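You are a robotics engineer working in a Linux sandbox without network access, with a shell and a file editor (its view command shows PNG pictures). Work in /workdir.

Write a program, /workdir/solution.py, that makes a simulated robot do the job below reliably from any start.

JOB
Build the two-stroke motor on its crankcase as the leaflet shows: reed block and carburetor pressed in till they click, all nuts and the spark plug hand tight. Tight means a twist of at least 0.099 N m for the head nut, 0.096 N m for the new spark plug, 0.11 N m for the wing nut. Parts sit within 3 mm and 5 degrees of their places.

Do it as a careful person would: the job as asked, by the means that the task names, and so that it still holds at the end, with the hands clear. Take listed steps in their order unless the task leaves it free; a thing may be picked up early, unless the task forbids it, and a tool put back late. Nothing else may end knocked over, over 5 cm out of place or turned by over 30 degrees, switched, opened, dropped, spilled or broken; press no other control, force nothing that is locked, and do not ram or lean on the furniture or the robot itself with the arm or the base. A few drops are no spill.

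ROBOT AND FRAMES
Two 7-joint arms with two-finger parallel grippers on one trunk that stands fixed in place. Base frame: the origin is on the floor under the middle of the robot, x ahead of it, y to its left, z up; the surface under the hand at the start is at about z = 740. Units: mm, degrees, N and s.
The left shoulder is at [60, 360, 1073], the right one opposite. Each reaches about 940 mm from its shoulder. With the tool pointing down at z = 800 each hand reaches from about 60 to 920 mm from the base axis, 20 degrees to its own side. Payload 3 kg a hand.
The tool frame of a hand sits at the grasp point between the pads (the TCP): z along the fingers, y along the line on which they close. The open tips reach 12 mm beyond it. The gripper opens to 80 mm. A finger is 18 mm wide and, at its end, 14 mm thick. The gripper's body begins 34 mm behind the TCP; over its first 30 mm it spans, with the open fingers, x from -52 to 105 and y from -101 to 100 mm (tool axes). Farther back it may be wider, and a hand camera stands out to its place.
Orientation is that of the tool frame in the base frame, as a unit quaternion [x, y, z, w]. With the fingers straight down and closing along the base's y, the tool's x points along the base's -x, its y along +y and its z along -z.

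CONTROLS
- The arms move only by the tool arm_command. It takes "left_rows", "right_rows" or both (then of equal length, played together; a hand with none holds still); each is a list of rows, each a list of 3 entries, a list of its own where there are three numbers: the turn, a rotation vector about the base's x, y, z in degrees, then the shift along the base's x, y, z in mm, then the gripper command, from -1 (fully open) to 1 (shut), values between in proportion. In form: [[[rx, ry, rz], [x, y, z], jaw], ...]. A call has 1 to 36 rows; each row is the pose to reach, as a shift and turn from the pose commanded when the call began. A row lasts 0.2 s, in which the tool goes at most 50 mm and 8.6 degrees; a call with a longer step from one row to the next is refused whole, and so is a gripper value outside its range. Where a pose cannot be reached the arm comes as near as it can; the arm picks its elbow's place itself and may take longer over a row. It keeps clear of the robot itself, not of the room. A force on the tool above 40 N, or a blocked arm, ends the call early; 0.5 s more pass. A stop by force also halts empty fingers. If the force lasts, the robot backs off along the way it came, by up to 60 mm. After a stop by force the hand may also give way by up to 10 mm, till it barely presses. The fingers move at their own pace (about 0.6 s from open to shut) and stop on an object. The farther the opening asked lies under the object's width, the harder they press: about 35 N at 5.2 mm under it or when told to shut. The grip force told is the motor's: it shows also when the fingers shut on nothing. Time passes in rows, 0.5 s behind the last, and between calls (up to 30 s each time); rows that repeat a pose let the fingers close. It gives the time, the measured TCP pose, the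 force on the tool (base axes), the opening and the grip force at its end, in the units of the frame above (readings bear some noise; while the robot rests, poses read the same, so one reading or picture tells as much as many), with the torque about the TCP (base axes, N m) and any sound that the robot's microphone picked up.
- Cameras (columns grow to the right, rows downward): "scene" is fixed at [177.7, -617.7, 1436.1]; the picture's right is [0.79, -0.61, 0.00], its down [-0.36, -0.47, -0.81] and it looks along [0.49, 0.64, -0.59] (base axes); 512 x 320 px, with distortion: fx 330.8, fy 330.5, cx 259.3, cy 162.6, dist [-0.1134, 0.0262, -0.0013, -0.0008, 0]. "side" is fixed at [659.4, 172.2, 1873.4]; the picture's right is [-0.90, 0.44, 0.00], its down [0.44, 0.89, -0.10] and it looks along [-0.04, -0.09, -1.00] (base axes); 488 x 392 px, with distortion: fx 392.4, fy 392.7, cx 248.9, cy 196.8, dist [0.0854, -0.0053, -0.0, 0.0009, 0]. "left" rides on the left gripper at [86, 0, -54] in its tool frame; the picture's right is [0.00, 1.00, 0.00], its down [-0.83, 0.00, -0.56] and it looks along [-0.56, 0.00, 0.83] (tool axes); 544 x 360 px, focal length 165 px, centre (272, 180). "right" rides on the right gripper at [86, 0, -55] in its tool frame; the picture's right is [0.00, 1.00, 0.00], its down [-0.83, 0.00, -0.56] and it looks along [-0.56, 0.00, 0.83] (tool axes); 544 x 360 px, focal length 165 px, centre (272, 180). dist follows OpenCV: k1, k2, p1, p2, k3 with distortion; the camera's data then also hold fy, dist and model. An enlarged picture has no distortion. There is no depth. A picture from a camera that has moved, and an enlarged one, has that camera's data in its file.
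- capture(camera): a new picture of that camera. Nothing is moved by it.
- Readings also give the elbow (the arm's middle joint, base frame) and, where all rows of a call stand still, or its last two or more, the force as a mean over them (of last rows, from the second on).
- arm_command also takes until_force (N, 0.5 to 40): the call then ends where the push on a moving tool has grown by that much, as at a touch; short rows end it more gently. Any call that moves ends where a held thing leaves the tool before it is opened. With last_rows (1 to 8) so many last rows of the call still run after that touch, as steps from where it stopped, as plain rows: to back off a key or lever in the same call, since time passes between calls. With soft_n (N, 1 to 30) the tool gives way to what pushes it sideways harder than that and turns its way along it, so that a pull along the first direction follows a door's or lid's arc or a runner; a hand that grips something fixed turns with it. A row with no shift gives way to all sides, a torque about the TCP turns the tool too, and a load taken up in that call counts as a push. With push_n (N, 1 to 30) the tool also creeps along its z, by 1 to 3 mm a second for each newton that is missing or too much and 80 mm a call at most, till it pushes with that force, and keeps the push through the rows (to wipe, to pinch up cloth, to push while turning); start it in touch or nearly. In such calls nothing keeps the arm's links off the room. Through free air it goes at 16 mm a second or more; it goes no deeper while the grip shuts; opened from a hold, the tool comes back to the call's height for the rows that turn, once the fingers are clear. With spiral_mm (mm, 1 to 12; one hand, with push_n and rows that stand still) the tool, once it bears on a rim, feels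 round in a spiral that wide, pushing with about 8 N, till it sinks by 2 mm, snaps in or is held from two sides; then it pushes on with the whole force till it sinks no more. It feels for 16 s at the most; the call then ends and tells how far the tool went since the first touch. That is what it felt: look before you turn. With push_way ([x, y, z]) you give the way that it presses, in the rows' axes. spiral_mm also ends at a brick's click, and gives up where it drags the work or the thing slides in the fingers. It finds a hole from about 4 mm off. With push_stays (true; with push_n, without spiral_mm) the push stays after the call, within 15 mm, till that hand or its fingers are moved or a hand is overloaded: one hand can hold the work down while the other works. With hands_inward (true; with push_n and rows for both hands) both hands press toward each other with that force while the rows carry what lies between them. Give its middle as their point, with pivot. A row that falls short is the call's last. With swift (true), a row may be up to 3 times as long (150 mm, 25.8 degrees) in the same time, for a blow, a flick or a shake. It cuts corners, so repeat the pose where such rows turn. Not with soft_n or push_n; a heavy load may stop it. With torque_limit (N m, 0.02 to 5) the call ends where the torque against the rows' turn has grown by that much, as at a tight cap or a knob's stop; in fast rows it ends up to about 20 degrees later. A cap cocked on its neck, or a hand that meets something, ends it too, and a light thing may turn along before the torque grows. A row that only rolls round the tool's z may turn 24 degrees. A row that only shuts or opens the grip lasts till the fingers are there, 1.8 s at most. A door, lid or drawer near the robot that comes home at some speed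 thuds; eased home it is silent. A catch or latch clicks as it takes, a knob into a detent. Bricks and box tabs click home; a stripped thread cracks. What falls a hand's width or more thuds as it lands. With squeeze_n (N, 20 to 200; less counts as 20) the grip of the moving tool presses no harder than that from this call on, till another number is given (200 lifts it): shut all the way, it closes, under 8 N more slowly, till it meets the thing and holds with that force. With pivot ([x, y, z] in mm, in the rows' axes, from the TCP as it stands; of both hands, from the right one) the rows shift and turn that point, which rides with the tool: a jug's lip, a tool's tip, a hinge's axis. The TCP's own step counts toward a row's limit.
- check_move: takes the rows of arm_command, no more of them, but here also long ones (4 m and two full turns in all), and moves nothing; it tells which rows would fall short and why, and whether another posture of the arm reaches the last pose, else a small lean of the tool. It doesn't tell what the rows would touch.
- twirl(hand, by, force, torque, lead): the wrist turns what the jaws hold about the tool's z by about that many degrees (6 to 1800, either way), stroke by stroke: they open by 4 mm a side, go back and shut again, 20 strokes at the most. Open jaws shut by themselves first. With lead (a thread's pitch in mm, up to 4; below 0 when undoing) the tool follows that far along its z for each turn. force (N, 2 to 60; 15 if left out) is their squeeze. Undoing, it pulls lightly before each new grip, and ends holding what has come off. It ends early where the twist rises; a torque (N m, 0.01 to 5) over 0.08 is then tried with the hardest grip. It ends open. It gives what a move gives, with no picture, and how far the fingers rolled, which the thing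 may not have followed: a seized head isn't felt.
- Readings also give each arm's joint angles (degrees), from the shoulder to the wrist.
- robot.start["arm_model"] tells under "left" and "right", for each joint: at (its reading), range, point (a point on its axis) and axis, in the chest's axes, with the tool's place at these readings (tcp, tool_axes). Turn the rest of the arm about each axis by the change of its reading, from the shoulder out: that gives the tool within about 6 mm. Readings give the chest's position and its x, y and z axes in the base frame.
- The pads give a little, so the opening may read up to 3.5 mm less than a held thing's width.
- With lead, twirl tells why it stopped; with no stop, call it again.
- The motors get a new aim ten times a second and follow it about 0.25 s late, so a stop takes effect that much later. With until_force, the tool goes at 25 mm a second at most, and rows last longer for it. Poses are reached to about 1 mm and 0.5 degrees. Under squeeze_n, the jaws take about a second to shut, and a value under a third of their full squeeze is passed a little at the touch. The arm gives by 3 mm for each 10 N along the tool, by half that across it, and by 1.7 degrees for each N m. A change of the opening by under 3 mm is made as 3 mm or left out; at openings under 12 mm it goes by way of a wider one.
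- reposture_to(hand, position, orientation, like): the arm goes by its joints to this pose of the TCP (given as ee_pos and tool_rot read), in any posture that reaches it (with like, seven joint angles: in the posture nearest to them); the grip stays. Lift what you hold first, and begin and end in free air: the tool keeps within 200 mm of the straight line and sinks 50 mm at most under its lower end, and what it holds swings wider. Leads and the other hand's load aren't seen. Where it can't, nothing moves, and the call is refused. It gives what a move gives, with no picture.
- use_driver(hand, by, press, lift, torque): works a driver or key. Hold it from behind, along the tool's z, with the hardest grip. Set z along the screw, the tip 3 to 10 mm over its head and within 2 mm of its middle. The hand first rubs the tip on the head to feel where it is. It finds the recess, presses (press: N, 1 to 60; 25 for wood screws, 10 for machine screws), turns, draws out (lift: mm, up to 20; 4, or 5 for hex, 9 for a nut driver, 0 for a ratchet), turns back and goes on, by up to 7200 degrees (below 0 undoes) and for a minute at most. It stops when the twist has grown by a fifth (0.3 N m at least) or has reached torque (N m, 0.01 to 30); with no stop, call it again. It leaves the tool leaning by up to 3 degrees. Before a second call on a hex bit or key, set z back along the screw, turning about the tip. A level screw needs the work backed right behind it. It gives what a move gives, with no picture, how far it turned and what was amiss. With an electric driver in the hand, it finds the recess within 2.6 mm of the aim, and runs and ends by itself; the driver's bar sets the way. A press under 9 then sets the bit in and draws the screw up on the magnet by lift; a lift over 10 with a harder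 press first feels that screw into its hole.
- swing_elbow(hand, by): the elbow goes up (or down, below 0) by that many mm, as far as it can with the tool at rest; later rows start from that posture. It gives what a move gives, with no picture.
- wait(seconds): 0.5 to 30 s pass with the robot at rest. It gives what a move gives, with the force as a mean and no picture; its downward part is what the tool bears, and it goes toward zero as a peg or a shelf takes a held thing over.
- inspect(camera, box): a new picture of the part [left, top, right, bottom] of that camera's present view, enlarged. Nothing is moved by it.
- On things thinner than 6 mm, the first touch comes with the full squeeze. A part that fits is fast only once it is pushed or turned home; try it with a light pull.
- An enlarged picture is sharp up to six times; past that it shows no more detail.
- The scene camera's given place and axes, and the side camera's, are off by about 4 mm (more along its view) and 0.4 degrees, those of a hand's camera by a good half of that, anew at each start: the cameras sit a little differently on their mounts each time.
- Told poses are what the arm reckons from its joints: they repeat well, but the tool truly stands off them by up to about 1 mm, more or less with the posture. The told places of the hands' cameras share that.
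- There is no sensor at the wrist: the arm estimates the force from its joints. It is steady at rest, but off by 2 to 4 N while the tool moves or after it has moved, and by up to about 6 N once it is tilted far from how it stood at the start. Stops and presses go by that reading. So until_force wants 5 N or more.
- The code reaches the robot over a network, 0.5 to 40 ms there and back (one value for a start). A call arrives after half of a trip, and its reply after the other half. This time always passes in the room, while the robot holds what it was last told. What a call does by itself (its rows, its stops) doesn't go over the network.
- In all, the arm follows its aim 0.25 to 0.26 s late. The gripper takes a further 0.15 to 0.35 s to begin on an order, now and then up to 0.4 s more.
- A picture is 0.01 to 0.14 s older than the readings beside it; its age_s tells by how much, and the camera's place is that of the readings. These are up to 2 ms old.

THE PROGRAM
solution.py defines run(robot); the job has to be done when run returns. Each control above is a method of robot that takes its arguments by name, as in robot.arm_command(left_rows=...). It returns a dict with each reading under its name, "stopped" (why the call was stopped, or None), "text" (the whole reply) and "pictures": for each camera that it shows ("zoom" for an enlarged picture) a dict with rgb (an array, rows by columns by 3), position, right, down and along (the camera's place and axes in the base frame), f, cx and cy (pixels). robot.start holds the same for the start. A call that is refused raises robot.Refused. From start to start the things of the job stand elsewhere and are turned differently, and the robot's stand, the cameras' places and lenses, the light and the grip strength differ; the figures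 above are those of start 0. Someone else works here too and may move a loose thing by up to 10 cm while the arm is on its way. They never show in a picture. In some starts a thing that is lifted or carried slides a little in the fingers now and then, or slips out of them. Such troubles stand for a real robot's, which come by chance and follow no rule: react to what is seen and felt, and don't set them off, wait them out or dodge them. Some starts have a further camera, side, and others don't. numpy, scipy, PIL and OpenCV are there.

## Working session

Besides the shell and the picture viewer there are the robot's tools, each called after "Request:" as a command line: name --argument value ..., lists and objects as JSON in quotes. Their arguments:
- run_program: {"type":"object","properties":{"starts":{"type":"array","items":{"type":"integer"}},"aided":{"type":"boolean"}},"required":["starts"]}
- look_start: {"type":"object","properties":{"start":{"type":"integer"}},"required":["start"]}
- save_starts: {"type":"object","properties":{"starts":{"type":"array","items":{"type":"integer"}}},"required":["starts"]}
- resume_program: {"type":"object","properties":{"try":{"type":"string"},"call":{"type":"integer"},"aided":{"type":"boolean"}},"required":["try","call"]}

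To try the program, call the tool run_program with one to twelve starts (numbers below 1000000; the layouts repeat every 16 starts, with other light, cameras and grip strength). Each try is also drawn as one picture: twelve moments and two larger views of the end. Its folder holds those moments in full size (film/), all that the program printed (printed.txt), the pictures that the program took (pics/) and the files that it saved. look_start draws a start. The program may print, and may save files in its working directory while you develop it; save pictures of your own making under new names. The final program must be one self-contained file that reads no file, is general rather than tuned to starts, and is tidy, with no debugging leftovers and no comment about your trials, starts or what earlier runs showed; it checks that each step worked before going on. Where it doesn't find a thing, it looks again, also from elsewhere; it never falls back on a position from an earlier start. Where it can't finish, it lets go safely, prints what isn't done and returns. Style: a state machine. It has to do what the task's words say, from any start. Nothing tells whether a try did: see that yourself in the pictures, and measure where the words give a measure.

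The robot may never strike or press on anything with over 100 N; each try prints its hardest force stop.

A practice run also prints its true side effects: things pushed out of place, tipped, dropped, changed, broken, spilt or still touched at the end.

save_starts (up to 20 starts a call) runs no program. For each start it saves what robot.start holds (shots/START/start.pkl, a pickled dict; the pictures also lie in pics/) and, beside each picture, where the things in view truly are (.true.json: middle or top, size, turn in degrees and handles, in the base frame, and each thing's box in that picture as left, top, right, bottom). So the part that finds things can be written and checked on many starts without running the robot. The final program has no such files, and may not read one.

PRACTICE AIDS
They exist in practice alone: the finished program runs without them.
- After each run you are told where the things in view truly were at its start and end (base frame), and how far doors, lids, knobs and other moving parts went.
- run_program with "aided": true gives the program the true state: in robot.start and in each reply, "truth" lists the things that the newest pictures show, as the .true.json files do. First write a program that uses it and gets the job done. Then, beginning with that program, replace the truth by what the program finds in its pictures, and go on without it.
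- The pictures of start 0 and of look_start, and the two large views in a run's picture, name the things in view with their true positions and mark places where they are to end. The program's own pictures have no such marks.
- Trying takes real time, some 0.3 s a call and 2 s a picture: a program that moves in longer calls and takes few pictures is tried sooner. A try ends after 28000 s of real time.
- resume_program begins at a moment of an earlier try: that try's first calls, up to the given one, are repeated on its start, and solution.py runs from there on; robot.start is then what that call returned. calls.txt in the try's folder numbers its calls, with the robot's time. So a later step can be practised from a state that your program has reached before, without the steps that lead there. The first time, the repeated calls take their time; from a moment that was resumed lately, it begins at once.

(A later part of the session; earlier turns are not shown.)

Request:
run_program --starts '[222,223,224,225]'

```text
start 222: the program ran to its end; ended at 1981 s after 747 calls; force stops 0; side effects: none; picture: runs/070_start222/film.png
truly, at the start (base frame, mm): base gasket middle [721.0, 413.0, 761.0], turned -98.0 degrees; finned cylinder middle [836.0, 249.0, 766.0], turned -65.0 degrees; head gasket middle [704.0, 294.0, 761.0], turned -98.0 degrees; cylinder head middle [850.0, 364.0, 754.0], turned -78.0 degrees; head washer middle [652.0, 438.0, 760.0], turned -98.0 degrees; head washer middle [645.0, 389.0, 760.0], turned -98.0 degrees; head washer middle [638.0, 339.0, 760.0], turned -98.0 degrees; head washer middle [631.0, 290.0, 760.0], turned -98.0 degrees; filter dish middle [722.0, -122.0, 745.0], turned -95.0 degrees; pleated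 filter middle [726.0, -238.0, 754.0], turned -109.0 degrees; filter cover middle [740.0, -342.0, 745.0], turned -123.0 degrees; head nut middle [608.0, -101.0, 746.0], turned -83.0 degrees; head nut middle [667.0, -150.0, 746.0], turned -41.0 degrees; head nut middle [631.0, -226.0, 746.0], turned -47.0 degrees; head nut middle [665.0, -286.0, 746.0], turned -68.0 degrees; new spark plug middle [867.0, -131.0, 789.0], turned -95.0 degrees
truly, at the end (base frame, mm): base gasket middle [735.0, 80.0, 821.0], turned -90.0 degrees; finned cylinder middle [735.0, 88.0, 848.0], turned -90.0 degrees; head gasket middle [735.0, 80.0, 874.0], turned -90.0 degrees; cylinder head middle [735.0, 80.0, 889.0], turned -90.0 degrees; head washer middle [755.0, 53.0, 901.0], turned 157.0 degrees; head washer middle [715.0, 53.0, 901.0], turned 5.0 degrees; head washer middle [755.0, 107.0, 901.0], turned 5.0 degrees; head washer middle [715.0, 108.0, 901.0], turned -25.0 degrees; filter dish middle [735.0, -21.0, 889.0], turned -113.0 degrees; pleated filter middle [735.0, -22.0, 900.0], turned -100.0 degrees; filter cover middle [735.0, -22.0, 912.0], turned -72.0 degrees; head nut middle [755.0, 53.0, 909.0], turned -117.0 degrees; head nut middle [755.0, 107.0, 909.0], turned -47.0 degrees; head nut middle [715.0, 53.0, 909.0], turned -72.0 degrees; head nut middle [715.0, 107.0, 909.0], turned -45.0 degrees; new spark plug middle [735.0, 80.0, 926.0], turned -120.0 degrees
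The motor is built.

start 223: the program ran to its end; ended at 1844 s after 639 calls; force stops 0; side effects: none; picture: runs/070_start223/film.png
truly, at the start (base frame, mm): base gasket middle [685.0, 410.0, 761.0], turned -104.0 degrees; finned cylinder middle [833.0, 266.0, 766.0], turned -80.0 degrees; head gasket middle [655.0, 294.0, 761.0], turned -104.0 degrees; cylinder head middle [842.0, 396.0, 754.0], turned -66.0 degrees; head washer middle [619.0, 442.0, 760.0], turned -104.0 degrees; head washer middle [606.0, 394.0, 760.0], turned -104.0 degrees; head washer middle [594.0, 345.0, 760.0], turned -104.0 degrees; head washer middle [582.0, 297.0, 760.0], turned -104.0 degrees; filter dish middle [738.0, -162.0, 745.0], turned -79.0 degrees; pleated filter middle [745.0, -283.0, 754.0], turned -106.0 degrees; filter cover middle [773.0, -363.0, 745.0], turned -99.0 degrees; head nut middle [646.0, -145.0, 746.0], turned -63.0 degrees; head nut middle [563.0, -103.0, 746.0], turned -60.0 degrees; head nut middle [607.0, -108.0, 746.0], turned -42.0 degrees; head nut middle [734.0, -223.0, 746.0], turned -68.0 degrees; new spark plug middle [858.0, -126.0, 789.0], turned -101.0 degrees
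truly, at the end (base frame, mm): base gasket middle [735.0, 81.0, 821.0], turned 90.0 degrees; finned cylinder middle [736.0, 89.0, 848.0], turned -90.0 degrees; head gasket middle [736.0, 80.0, 874.0], turned -90.0 degrees; cylinder head middle [735.0, 80.0, 889.0], turned -90.0 degrees; head washer middle [755.0, 53.0, 901.0], turned 150.0 degrees; head washer middle [715.0, 107.0, 901.0], turned -15.0 degrees; filter dish middle [736.0, -22.0, 889.0], turned -79.0 degrees; pleated filter middle [736.0, -20.0, 900.0], turned -77.0 degrees; filter cover middle [735.0, -22.0, 912.0], turned -84.0 degrees; head nut middle [755.0, 107.0, 909.0], turned -54.0 degrees; head nut middle [715.0, 107.0, 909.0], turned -47.0 degrees; head nut middle [755.0, 53.0, 909.0], turned -63.0 degrees; head nut middle [715.0, 53.0, 909.0], turned 174.0 degrees; new spark plug middle [735.0, 80.0, 926.0], turned -120.0 degrees; reed block middle [735.0, -22.0, 821.0], turned -90.0 degrees; small carburetor middle [736.0, -36.0, 879.0], turned -87.0 degrees
The motor is built.

start 224: the program ran to its end; ended at 2029 s after 768 calls; force stops 0; side effects: none; picture: runs/070_start224/film.png
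truly, at the start (base frame, mm): base gasket middle [676.0, 365.0, 761.0], turned -98.0 degrees; finned cylinder middle [785.0, 240.0, 766.0], turned -101.0 degrees; head gasket middle [659.0, 246.0, 761.0], turned -98.0 degrees; cylinder head middle [776.0, 393.0, 754.0], turned -99.0 degrees; head washer middle [607.0, 390.0, 760.0], turned -98.0 degrees; head washer middle [599.0, 340.0, 760.0], turned -98.0 degrees; head washer middle [592.0, 291.0, 760.0], turned -98.0 degrees; head washer middle [585.0, 241.0, 760.0], turned -98.0 degrees; filter dish middle [754.0, -153.0, 745.0], turned -104.0 degrees; pleated filter middle [804.0, -238.0, 754.0], turned -108.0 degrees; filter cover middle [721.0, -350.0, 745.0], turned -101.0 degrees; head nut middle [603.0, -137.0, 746.0], turned -53.0 degrees; head nut middle [674.0, -187.0, 746.0], turned -42.0 degrees; head nut middle [648.0, -97.0, 746.0], turned -31.0 degrees; head nut middle [614.0, -288.0, 746.0], turned -33.0 degrees; new spark plug middle [929.0, -164.0, 789.0], turned -106.0 degrees
truly, at the end (base frame, mm): base gasket middle [734.0, 80.0, 821.0], turned -90.0 degrees; finned cylinder middle [735.0, 89.0, 848.0], turned -91.0 degrees; head gasket middle [735.0, 81.0, 874.0], turned -91.0 degrees; cylinder head middle [735.0, 81.0, 889.0], turned -91.0 degrees; head washer middle [715.0, 108.0, 901.0], turned -35.0 degrees; filter dish middle [735.0, -21.0, 889.0], turned -142.0 degrees; pleated filter middle [736.0, -22.0, 900.0], turned -102.0 degrees; filter cover middle [735.0, -22.0, 912.0], turned -7.0 degrees; head nut middle [755.0, 53.0, 909.0], turned -59.0 degrees; head nut middle [715.0, 53.0, 909.0], turned -66.0 degrees; head nut middle [715.0, 107.0, 909.0], turned 12.0 degrees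; head nut middle [755.0, 107.0, 909.0], turned -49.0 degrees; new spark plug middle [735.0, 81.0, 926.0], turned -136.0 degrees; reed block middle [735.0, -22.0, 821.0], turned 88.0 degrees; small carburetor middle [735.0, -36.0, 879.0], turned -90.0 degrees; wing nut middle [735.0, -22.0, 926.0], turned 22.0 degrees
The motor is built.

start 225: the program ran to its end; ended at 1800 s after 633 calls; force stops 0; side effects: none; picture: runs/070_start225/film.png
truly, at the start (base frame, mm): base gasket middle [705.0, 419.0, 761.0], turned -104.0 degrees; finned cylinder middle [850.0, 202.0, 766.0], turned -77.0 degrees; head gasket middle [677.0, 302.0, 761.0], turned -104.0 degrees; cylinder head middle [828.0, 397.0, 754.0], turned -112.0 degrees; head washer middle [639.0, 450.0, 760.0], turned -104.0 degrees; head washer middle [627.0, 402.0, 760.0], turned -104.0 degrees; head washer middle [615.0, 353.0, 760.0], turned -104.0 degrees; head washer middle [604.0, 304.0, 760.0], turned -104.0 degrees; filter dish middle [741.0, -142.0, 745.0], turned -113.0 degrees; pleated filter middle [722.0, -227.0, 754.0], turned -108.0 degrees; filter cover middle [839.0, -366.0, 745.0], turned -90.0 degrees; head nut middle [640.0, -98.0, 746.0], turned -73.0 degrees; head nut middle [563.0, -70.0, 746.0], turned -38.0 degrees; head nut middle [592.0, -224.0, 746.0], turned -39.0 degrees; head nut middle [660.0, -201.0, 746.0], turned -43.0 degrees; new spark plug middle [844.0, -137.0, 789.0], turned -73.0 degrees
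truly, at the end (base frame, mm): base gasket middle [735.0, 80.0, 821.0], turned 90.0 degrees; finned cylinder middle [735.0, 88.0, 848.0], turned -90.0 degrees; head gasket middle [735.0, 80.0, 874.0], turned -90.0 degrees; cylinder head middle [736.0, 79.0, 889.0], turned 90.0 degrees; head washer middle [755.0, 53.0, 901.0], turned 151.0 degrees; filter dish middle [735.0, -22.0, 889.0], turned -128.0 degrees; pleated filter middle [736.0, -21.0, 900.0], turned -93.0 degrees; filter cover middle [735.0, -22.0, 912.0], turned -29.0 degrees; head nut middle [715.0, 107.0, 909.0], turned -107.0 degrees; head nut middle [755.0, 53.0, 909.0], turned -61.0 degrees; head nut middle [755.0, 107.0, 909.0], turned -53.0 degrees; head nut middle [715.0, 53.0, 909.0], turned -68.0 degrees; new spark plug middle [736.0, 79.0, 926.0], turned -75.0 degrees; reed block middle [735.0, -22.0, 821.0], turned 90.0 degrees; small carburetor middle [736.0, -36.0, 879.0], turned -88.0 degrees; wing nut middle [735.0, -22.0, 926.0], turned 173.0 degrees
The motor is built.
```

```bash
uptime; ps aux --sort=-%cpu | head -6 | cut -c1-200; cd /workdir; for s in 222 223 224 225; do stat -c '%y %n' runs/070_start$s/calls.txt runs/070_start$s/film.png; ls -l --time-style=full-iso runs/070_start$s/pics | sed -n '2p;$p'; done
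```

```text
 05:31:42 up 22:50,  0 users,  load average: 0.04, 0.10, 0.20
USER       PID %CPU %MEM    VSZ   RSS TTY      STAT START   TIME COMMAND
root         1  0.5  0.3  68140 15624 ?        S<Ll Dec25   7:14 /process_api --firecracker-init --addr 0.0.0.0:2024 --max-ws-buffer-size 32768 --block-local-connections --log-vsock-port 5002 --contro
root     10751  0.3  0.0      0     0 ?        I    Dec25   1:14 [kdamond.0]
root     15044  0.0  0.0      0     0 ?        I    05:31   0:00 [kworker/0:2-events]
root     14690  0.0  0.0      0     0 ?        I    04:41   0:01 [kworker/1:0-virtio_vsock]
1970-01-01 00:00:00.000000000 +0000 runs/070_start222/calls.txt
1970-01-01 00:00:00.000000000 +0000 runs/070_start222/film.png
-rw-r--r-- 1 agent agent    194 1970-01-01 00:00:00.000000000 +0000 000_left.json
-rw-r--r-- 1 agent agent 224874 1970-01-01 00:00:00.000000000 +0000 800_zoom.png
1970-01-01 00:00:00.000000000 +0000 runs/070_start223/calls.txt
1970-01-01 00:00:00.000000000 +0000 runs/070_start223/film.png
-rw-r--r-- 1 agent agent    194 1970-01-01 00:00:00.000000000 +0000 000_left.json
-rw-r--r-- 1 agent agent 243618 1970-01-01 00:00:00.000000000 +0000 689_zoom.png
1970-01-01 00:00:00.000000000 +0000 runs/070_start224/calls.txt
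1970-01-01 00:00:00.000000000 +0000 runs/070_start224/film.png
-rw-r--r-- 1 agent agent    194 1970-01-01 00:00:00.000000000 +0000 000_left.json
-rw-r--r-- 1 agent agent 232485 1970-01-01 00:00:00.000000000 +0000 820_zoom.png
1970-01-01 00:00:00.000000000 +0000 runs/070_start225/calls.txt
1970-01-01 00:00:00.000000000 +0000 runs/070_start225/film.png
-rw-r--r-- 1 agent agent    192 1970-01-01 00:00:00.000000000 +0000 000_left.json
-rw-r--r-- 1 agent agent 203015 1970-01-01 00:00:00.000000000 +0000 683_zoom.png
```

View /workdir/runs/070_start222/film.png

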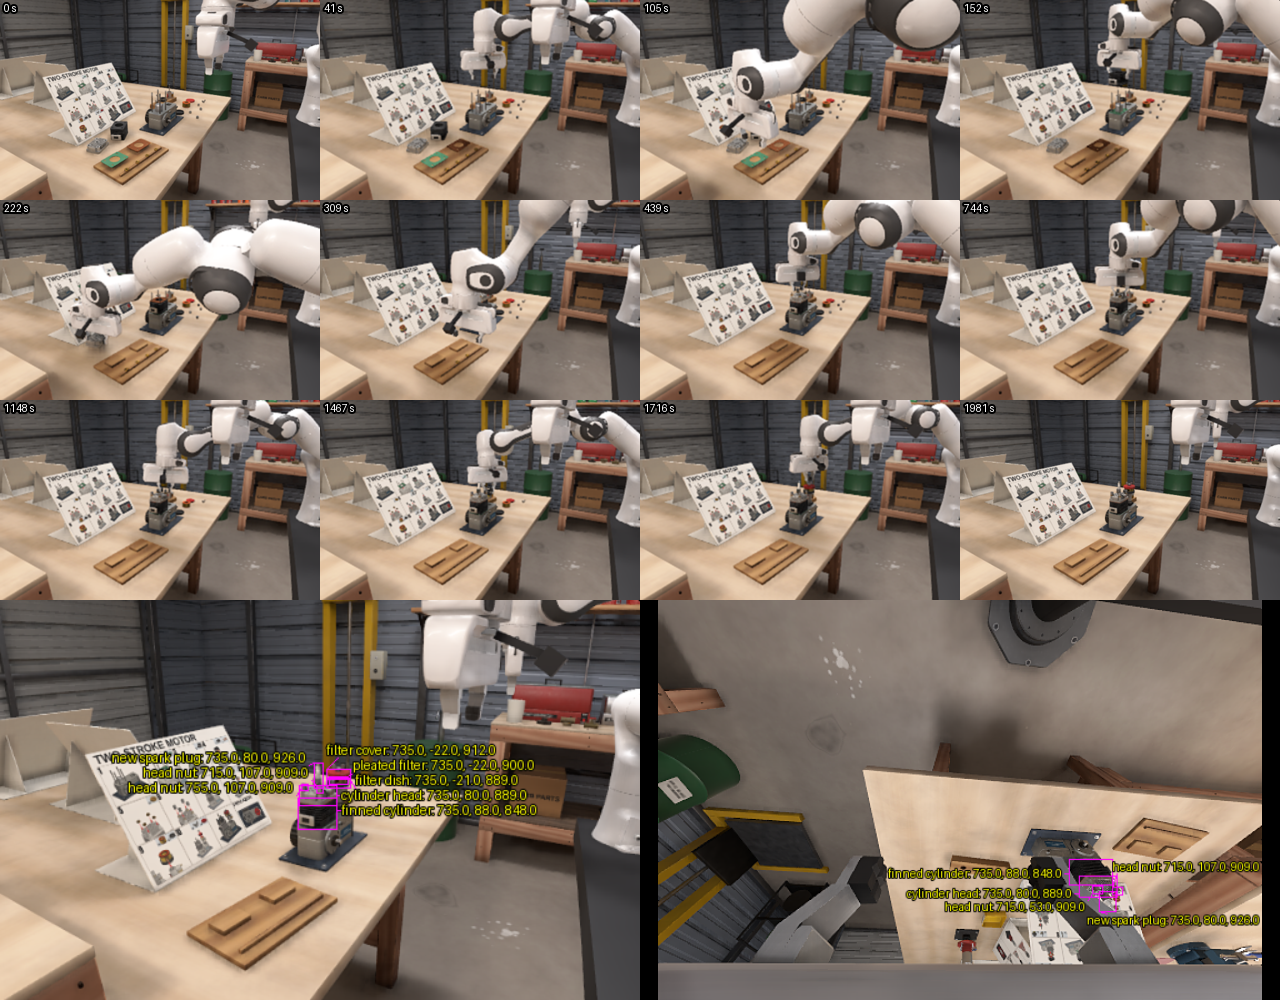

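Request:
run_program --starts '[226,227]'

```text
start 226: the program ran to its end; ended at 2157 s after 584 calls; force stops 0; side effects: none; picture: runs/071_start226/film.png
truly, at the start (base frame, mm): base gasket middle [671.0, 407.0, 761.0], turned -91.0 degrees; finned cylinder middle [849.0, 173.0, 766.0], turned -81.0 degrees; head gasket middle [670.0, 287.0, 761.0], turned -91.0 degrees; cylinder head middle [837.0, 306.0, 754.0], turned -114.0 degrees; head washer middle [599.0, 423.0, 760.0], turned -91.0 degrees; head washer middle [599.0, 373.0, 760.0], turned -91.0 degrees; head washer middle [598.0, 323.0, 760.0], turned -91.0 degrees; head washer middle [598.0, 273.0, 760.0], turned -91.0 degrees; filter dish middle [726.0, -143.0, 745.0], turned -101.0 degrees; pleated filter middle [768.0, -220.0, 754.0], turned -87.0 degrees; filter cover middle [735.0, -333.0, 745.0], turned -97.0 degrees; head nut middle [568.0, -81.0, 746.0], turned -113.0 degrees; head nut middle [587.0, -147.0, 746.0], turned -86.0 degrees; head nut middle [652.0, -202.0, 746.0], turned -27.0 degrees; head nut middle [631.0, -304.0, 746.0], turned -61.0 degrees; new spark plug middle [936.0, -177.0, 789.0], turned -124.0 degrees
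truly, at the end (base frame, mm): base gasket middle [735.0, 80.0, 821.0], turned -90.0 degrees; finned cylinder middle [735.0, 88.0, 848.0], turned -91.0 degrees; head gasket middle [735.0, 80.0, 874.0], turned -90.0 degrees; cylinder head middle [735.0, 80.0, 889.0], turned -90.0 degrees; filter dish middle [726.0, -143.0, 745.0], turned -101.0 degrees; pleated filter middle [768.0, -220.0, 754.0], turned -87.0 degrees; filter cover middle [735.0, -333.0, 745.0], turned -97.0 degrees; head nut middle [755.0, 53.0, 909.0], turned -119.0 degrees; head nut middle [715.0, 107.0, 909.0], turned -107.0 degrees; head nut middle [715.0, 53.0, 909.0], turned -126.0 degrees; head nut middle [755.0, 107.0, 909.0], turned -23.0 degrees; new spark plug middle [791.0, 18.0, 754.0], turned -150.0 degrees; reed block middle [899.0, -232.0, 766.0], turned -124.0 degrees; small carburetor middle [851.0, -304.0, 804.0], turned -124.0 degrees; wing nut middle [655.0, -247.0, 749.0], turned -106.0 degrees; gasket board middle [642.0, 347.0, 750.0], turned -91.0 degrees
cylinder: stopped in row 5 (left hand): the held thing left the tool; the commanded pose is now the measured one
spark plug: stopped in row 11 (right hand): the held thing left the tool; the commanded pose is now the measured one
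spark plug: no hand can get at it
spark plug: the spark plug isn't in sight
spark plug: the spark plug isn't in sight
spark plug: the spark plug isn't in sight
The spark plug isn't anywhere in sight.
Not done: spark plug, reed block, carburetor, filter dish, pleated filter, filter cover, wing nut

start 227: the program ran to its end; ended at 697 s after 327 calls; force stops 0; side effects: none; picture: runs/071_start227/film.png
truly, at the start (base frame, mm): base gasket middle [692.0, 395.0, 761.0], turned -88.0 degrees; finned cylinder middle [800.0, 250.0, 766.0], turned -72.0 degrees; head gasket middle [696.0, 275.0, 761.0], turned -88.0 degrees; cylinder head middle [802.0, 382.0, 754.0], turned -129.0 degrees; head washer middle [620.0, 407.0, 760.0], turned -88.0 degrees; head washer middle [621.0, 357.0, 760.0], turned -88.0 degrees; head washer middle [623.0, 307.0, 760.0], turned -88.0 degrees; head washer middle [625.0, 257.0, 760.0], turned -88.0 degrees; filter dish middle [739.0, -141.0, 745.0], turned -73.0 degrees; pleated filter middle [740.0, -252.0, 754.0], turned -102.0 degrees; filter cover middle [719.0, -332.0, 745.0], turned -85.0 degrees; head nut middle [563.0, -111.0, 746.0], turned -99.0 degrees; head nut middle [578.0, -179.0, 746.0], turned -60.0 degrees; head nut middle [667.0, -228.0, 746.0], turned -50.0 degrees; head nut middle [602.0, -250.0, 746.0], turned -34.0 degrees; new spark plug middle [885.0, -161.0, 789.0], turned -98.0 degrees
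truly, at the end (base frame, mm): base gasket middle [735.0, 81.0, 821.0], turned 90.0 degrees; finned cylinder middle [800.0, 250.0, 766.0], turned -72.0 degrees; head gasket middle [696.0, 275.0, 761.0], turned -88.0 degrees; cylinder head middle [802.0, 382.0, 754.0], turned -129.0 degrees; head washer middle [620.0, 407.0, 760.0], turned -88.0 degrees; head washer middle [621.0, 357.0, 760.0], turned -88.0 degrees; head washer middle [623.0, 307.0, 760.0], turned -88.0 degrees; head washer middle [625.0, 257.0, 760.0], turned -88.0 degrees; filter dish middle [739.0, -141.0, 745.0], turned -73.0 degrees; pleated filter middle [740.0, -252.0, 754.0], turned -102.0 degrees; filter cover middle [719.0, -332.0, 745.0], turned -85.0 degrees; head nut middle [563.0, -111.0, 746.0], turned -99.0 degrees; head nut middle [578.0, -179.0, 746.0], turned -60.0 degrees; head nut middle [667.0, -228.0, 746.0], turned -50.0 degrees; head nut middle [602.0, -250.0, 746.0], turned -34.0 degrees; new spark plug middle [885.0, -161.0, 789.0], turned -98.0 degrees
base gasket: it isn't down on its seat
base gasket: it isn't down on its seat
base gasket: the grip missed it
base gasket: the base gasket isn't in sight
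base gasket: the base gasket isn't in sight
base gasket: the base gasket isn't in sight
The base gasket isn't anywhere in sight.
Not done: base gasket, cylinder, head gasket, cylinder head, washer, washer, washer, washer, head nut, head nut, head nut, head nut, spark plug, reed block, carburetor, filter dish, pleated filter, filter cover, wing nut
```

```bash
cd /workdir; cmp solution.py runs/071_start227/solution.py && echo same
```

```text
same
```

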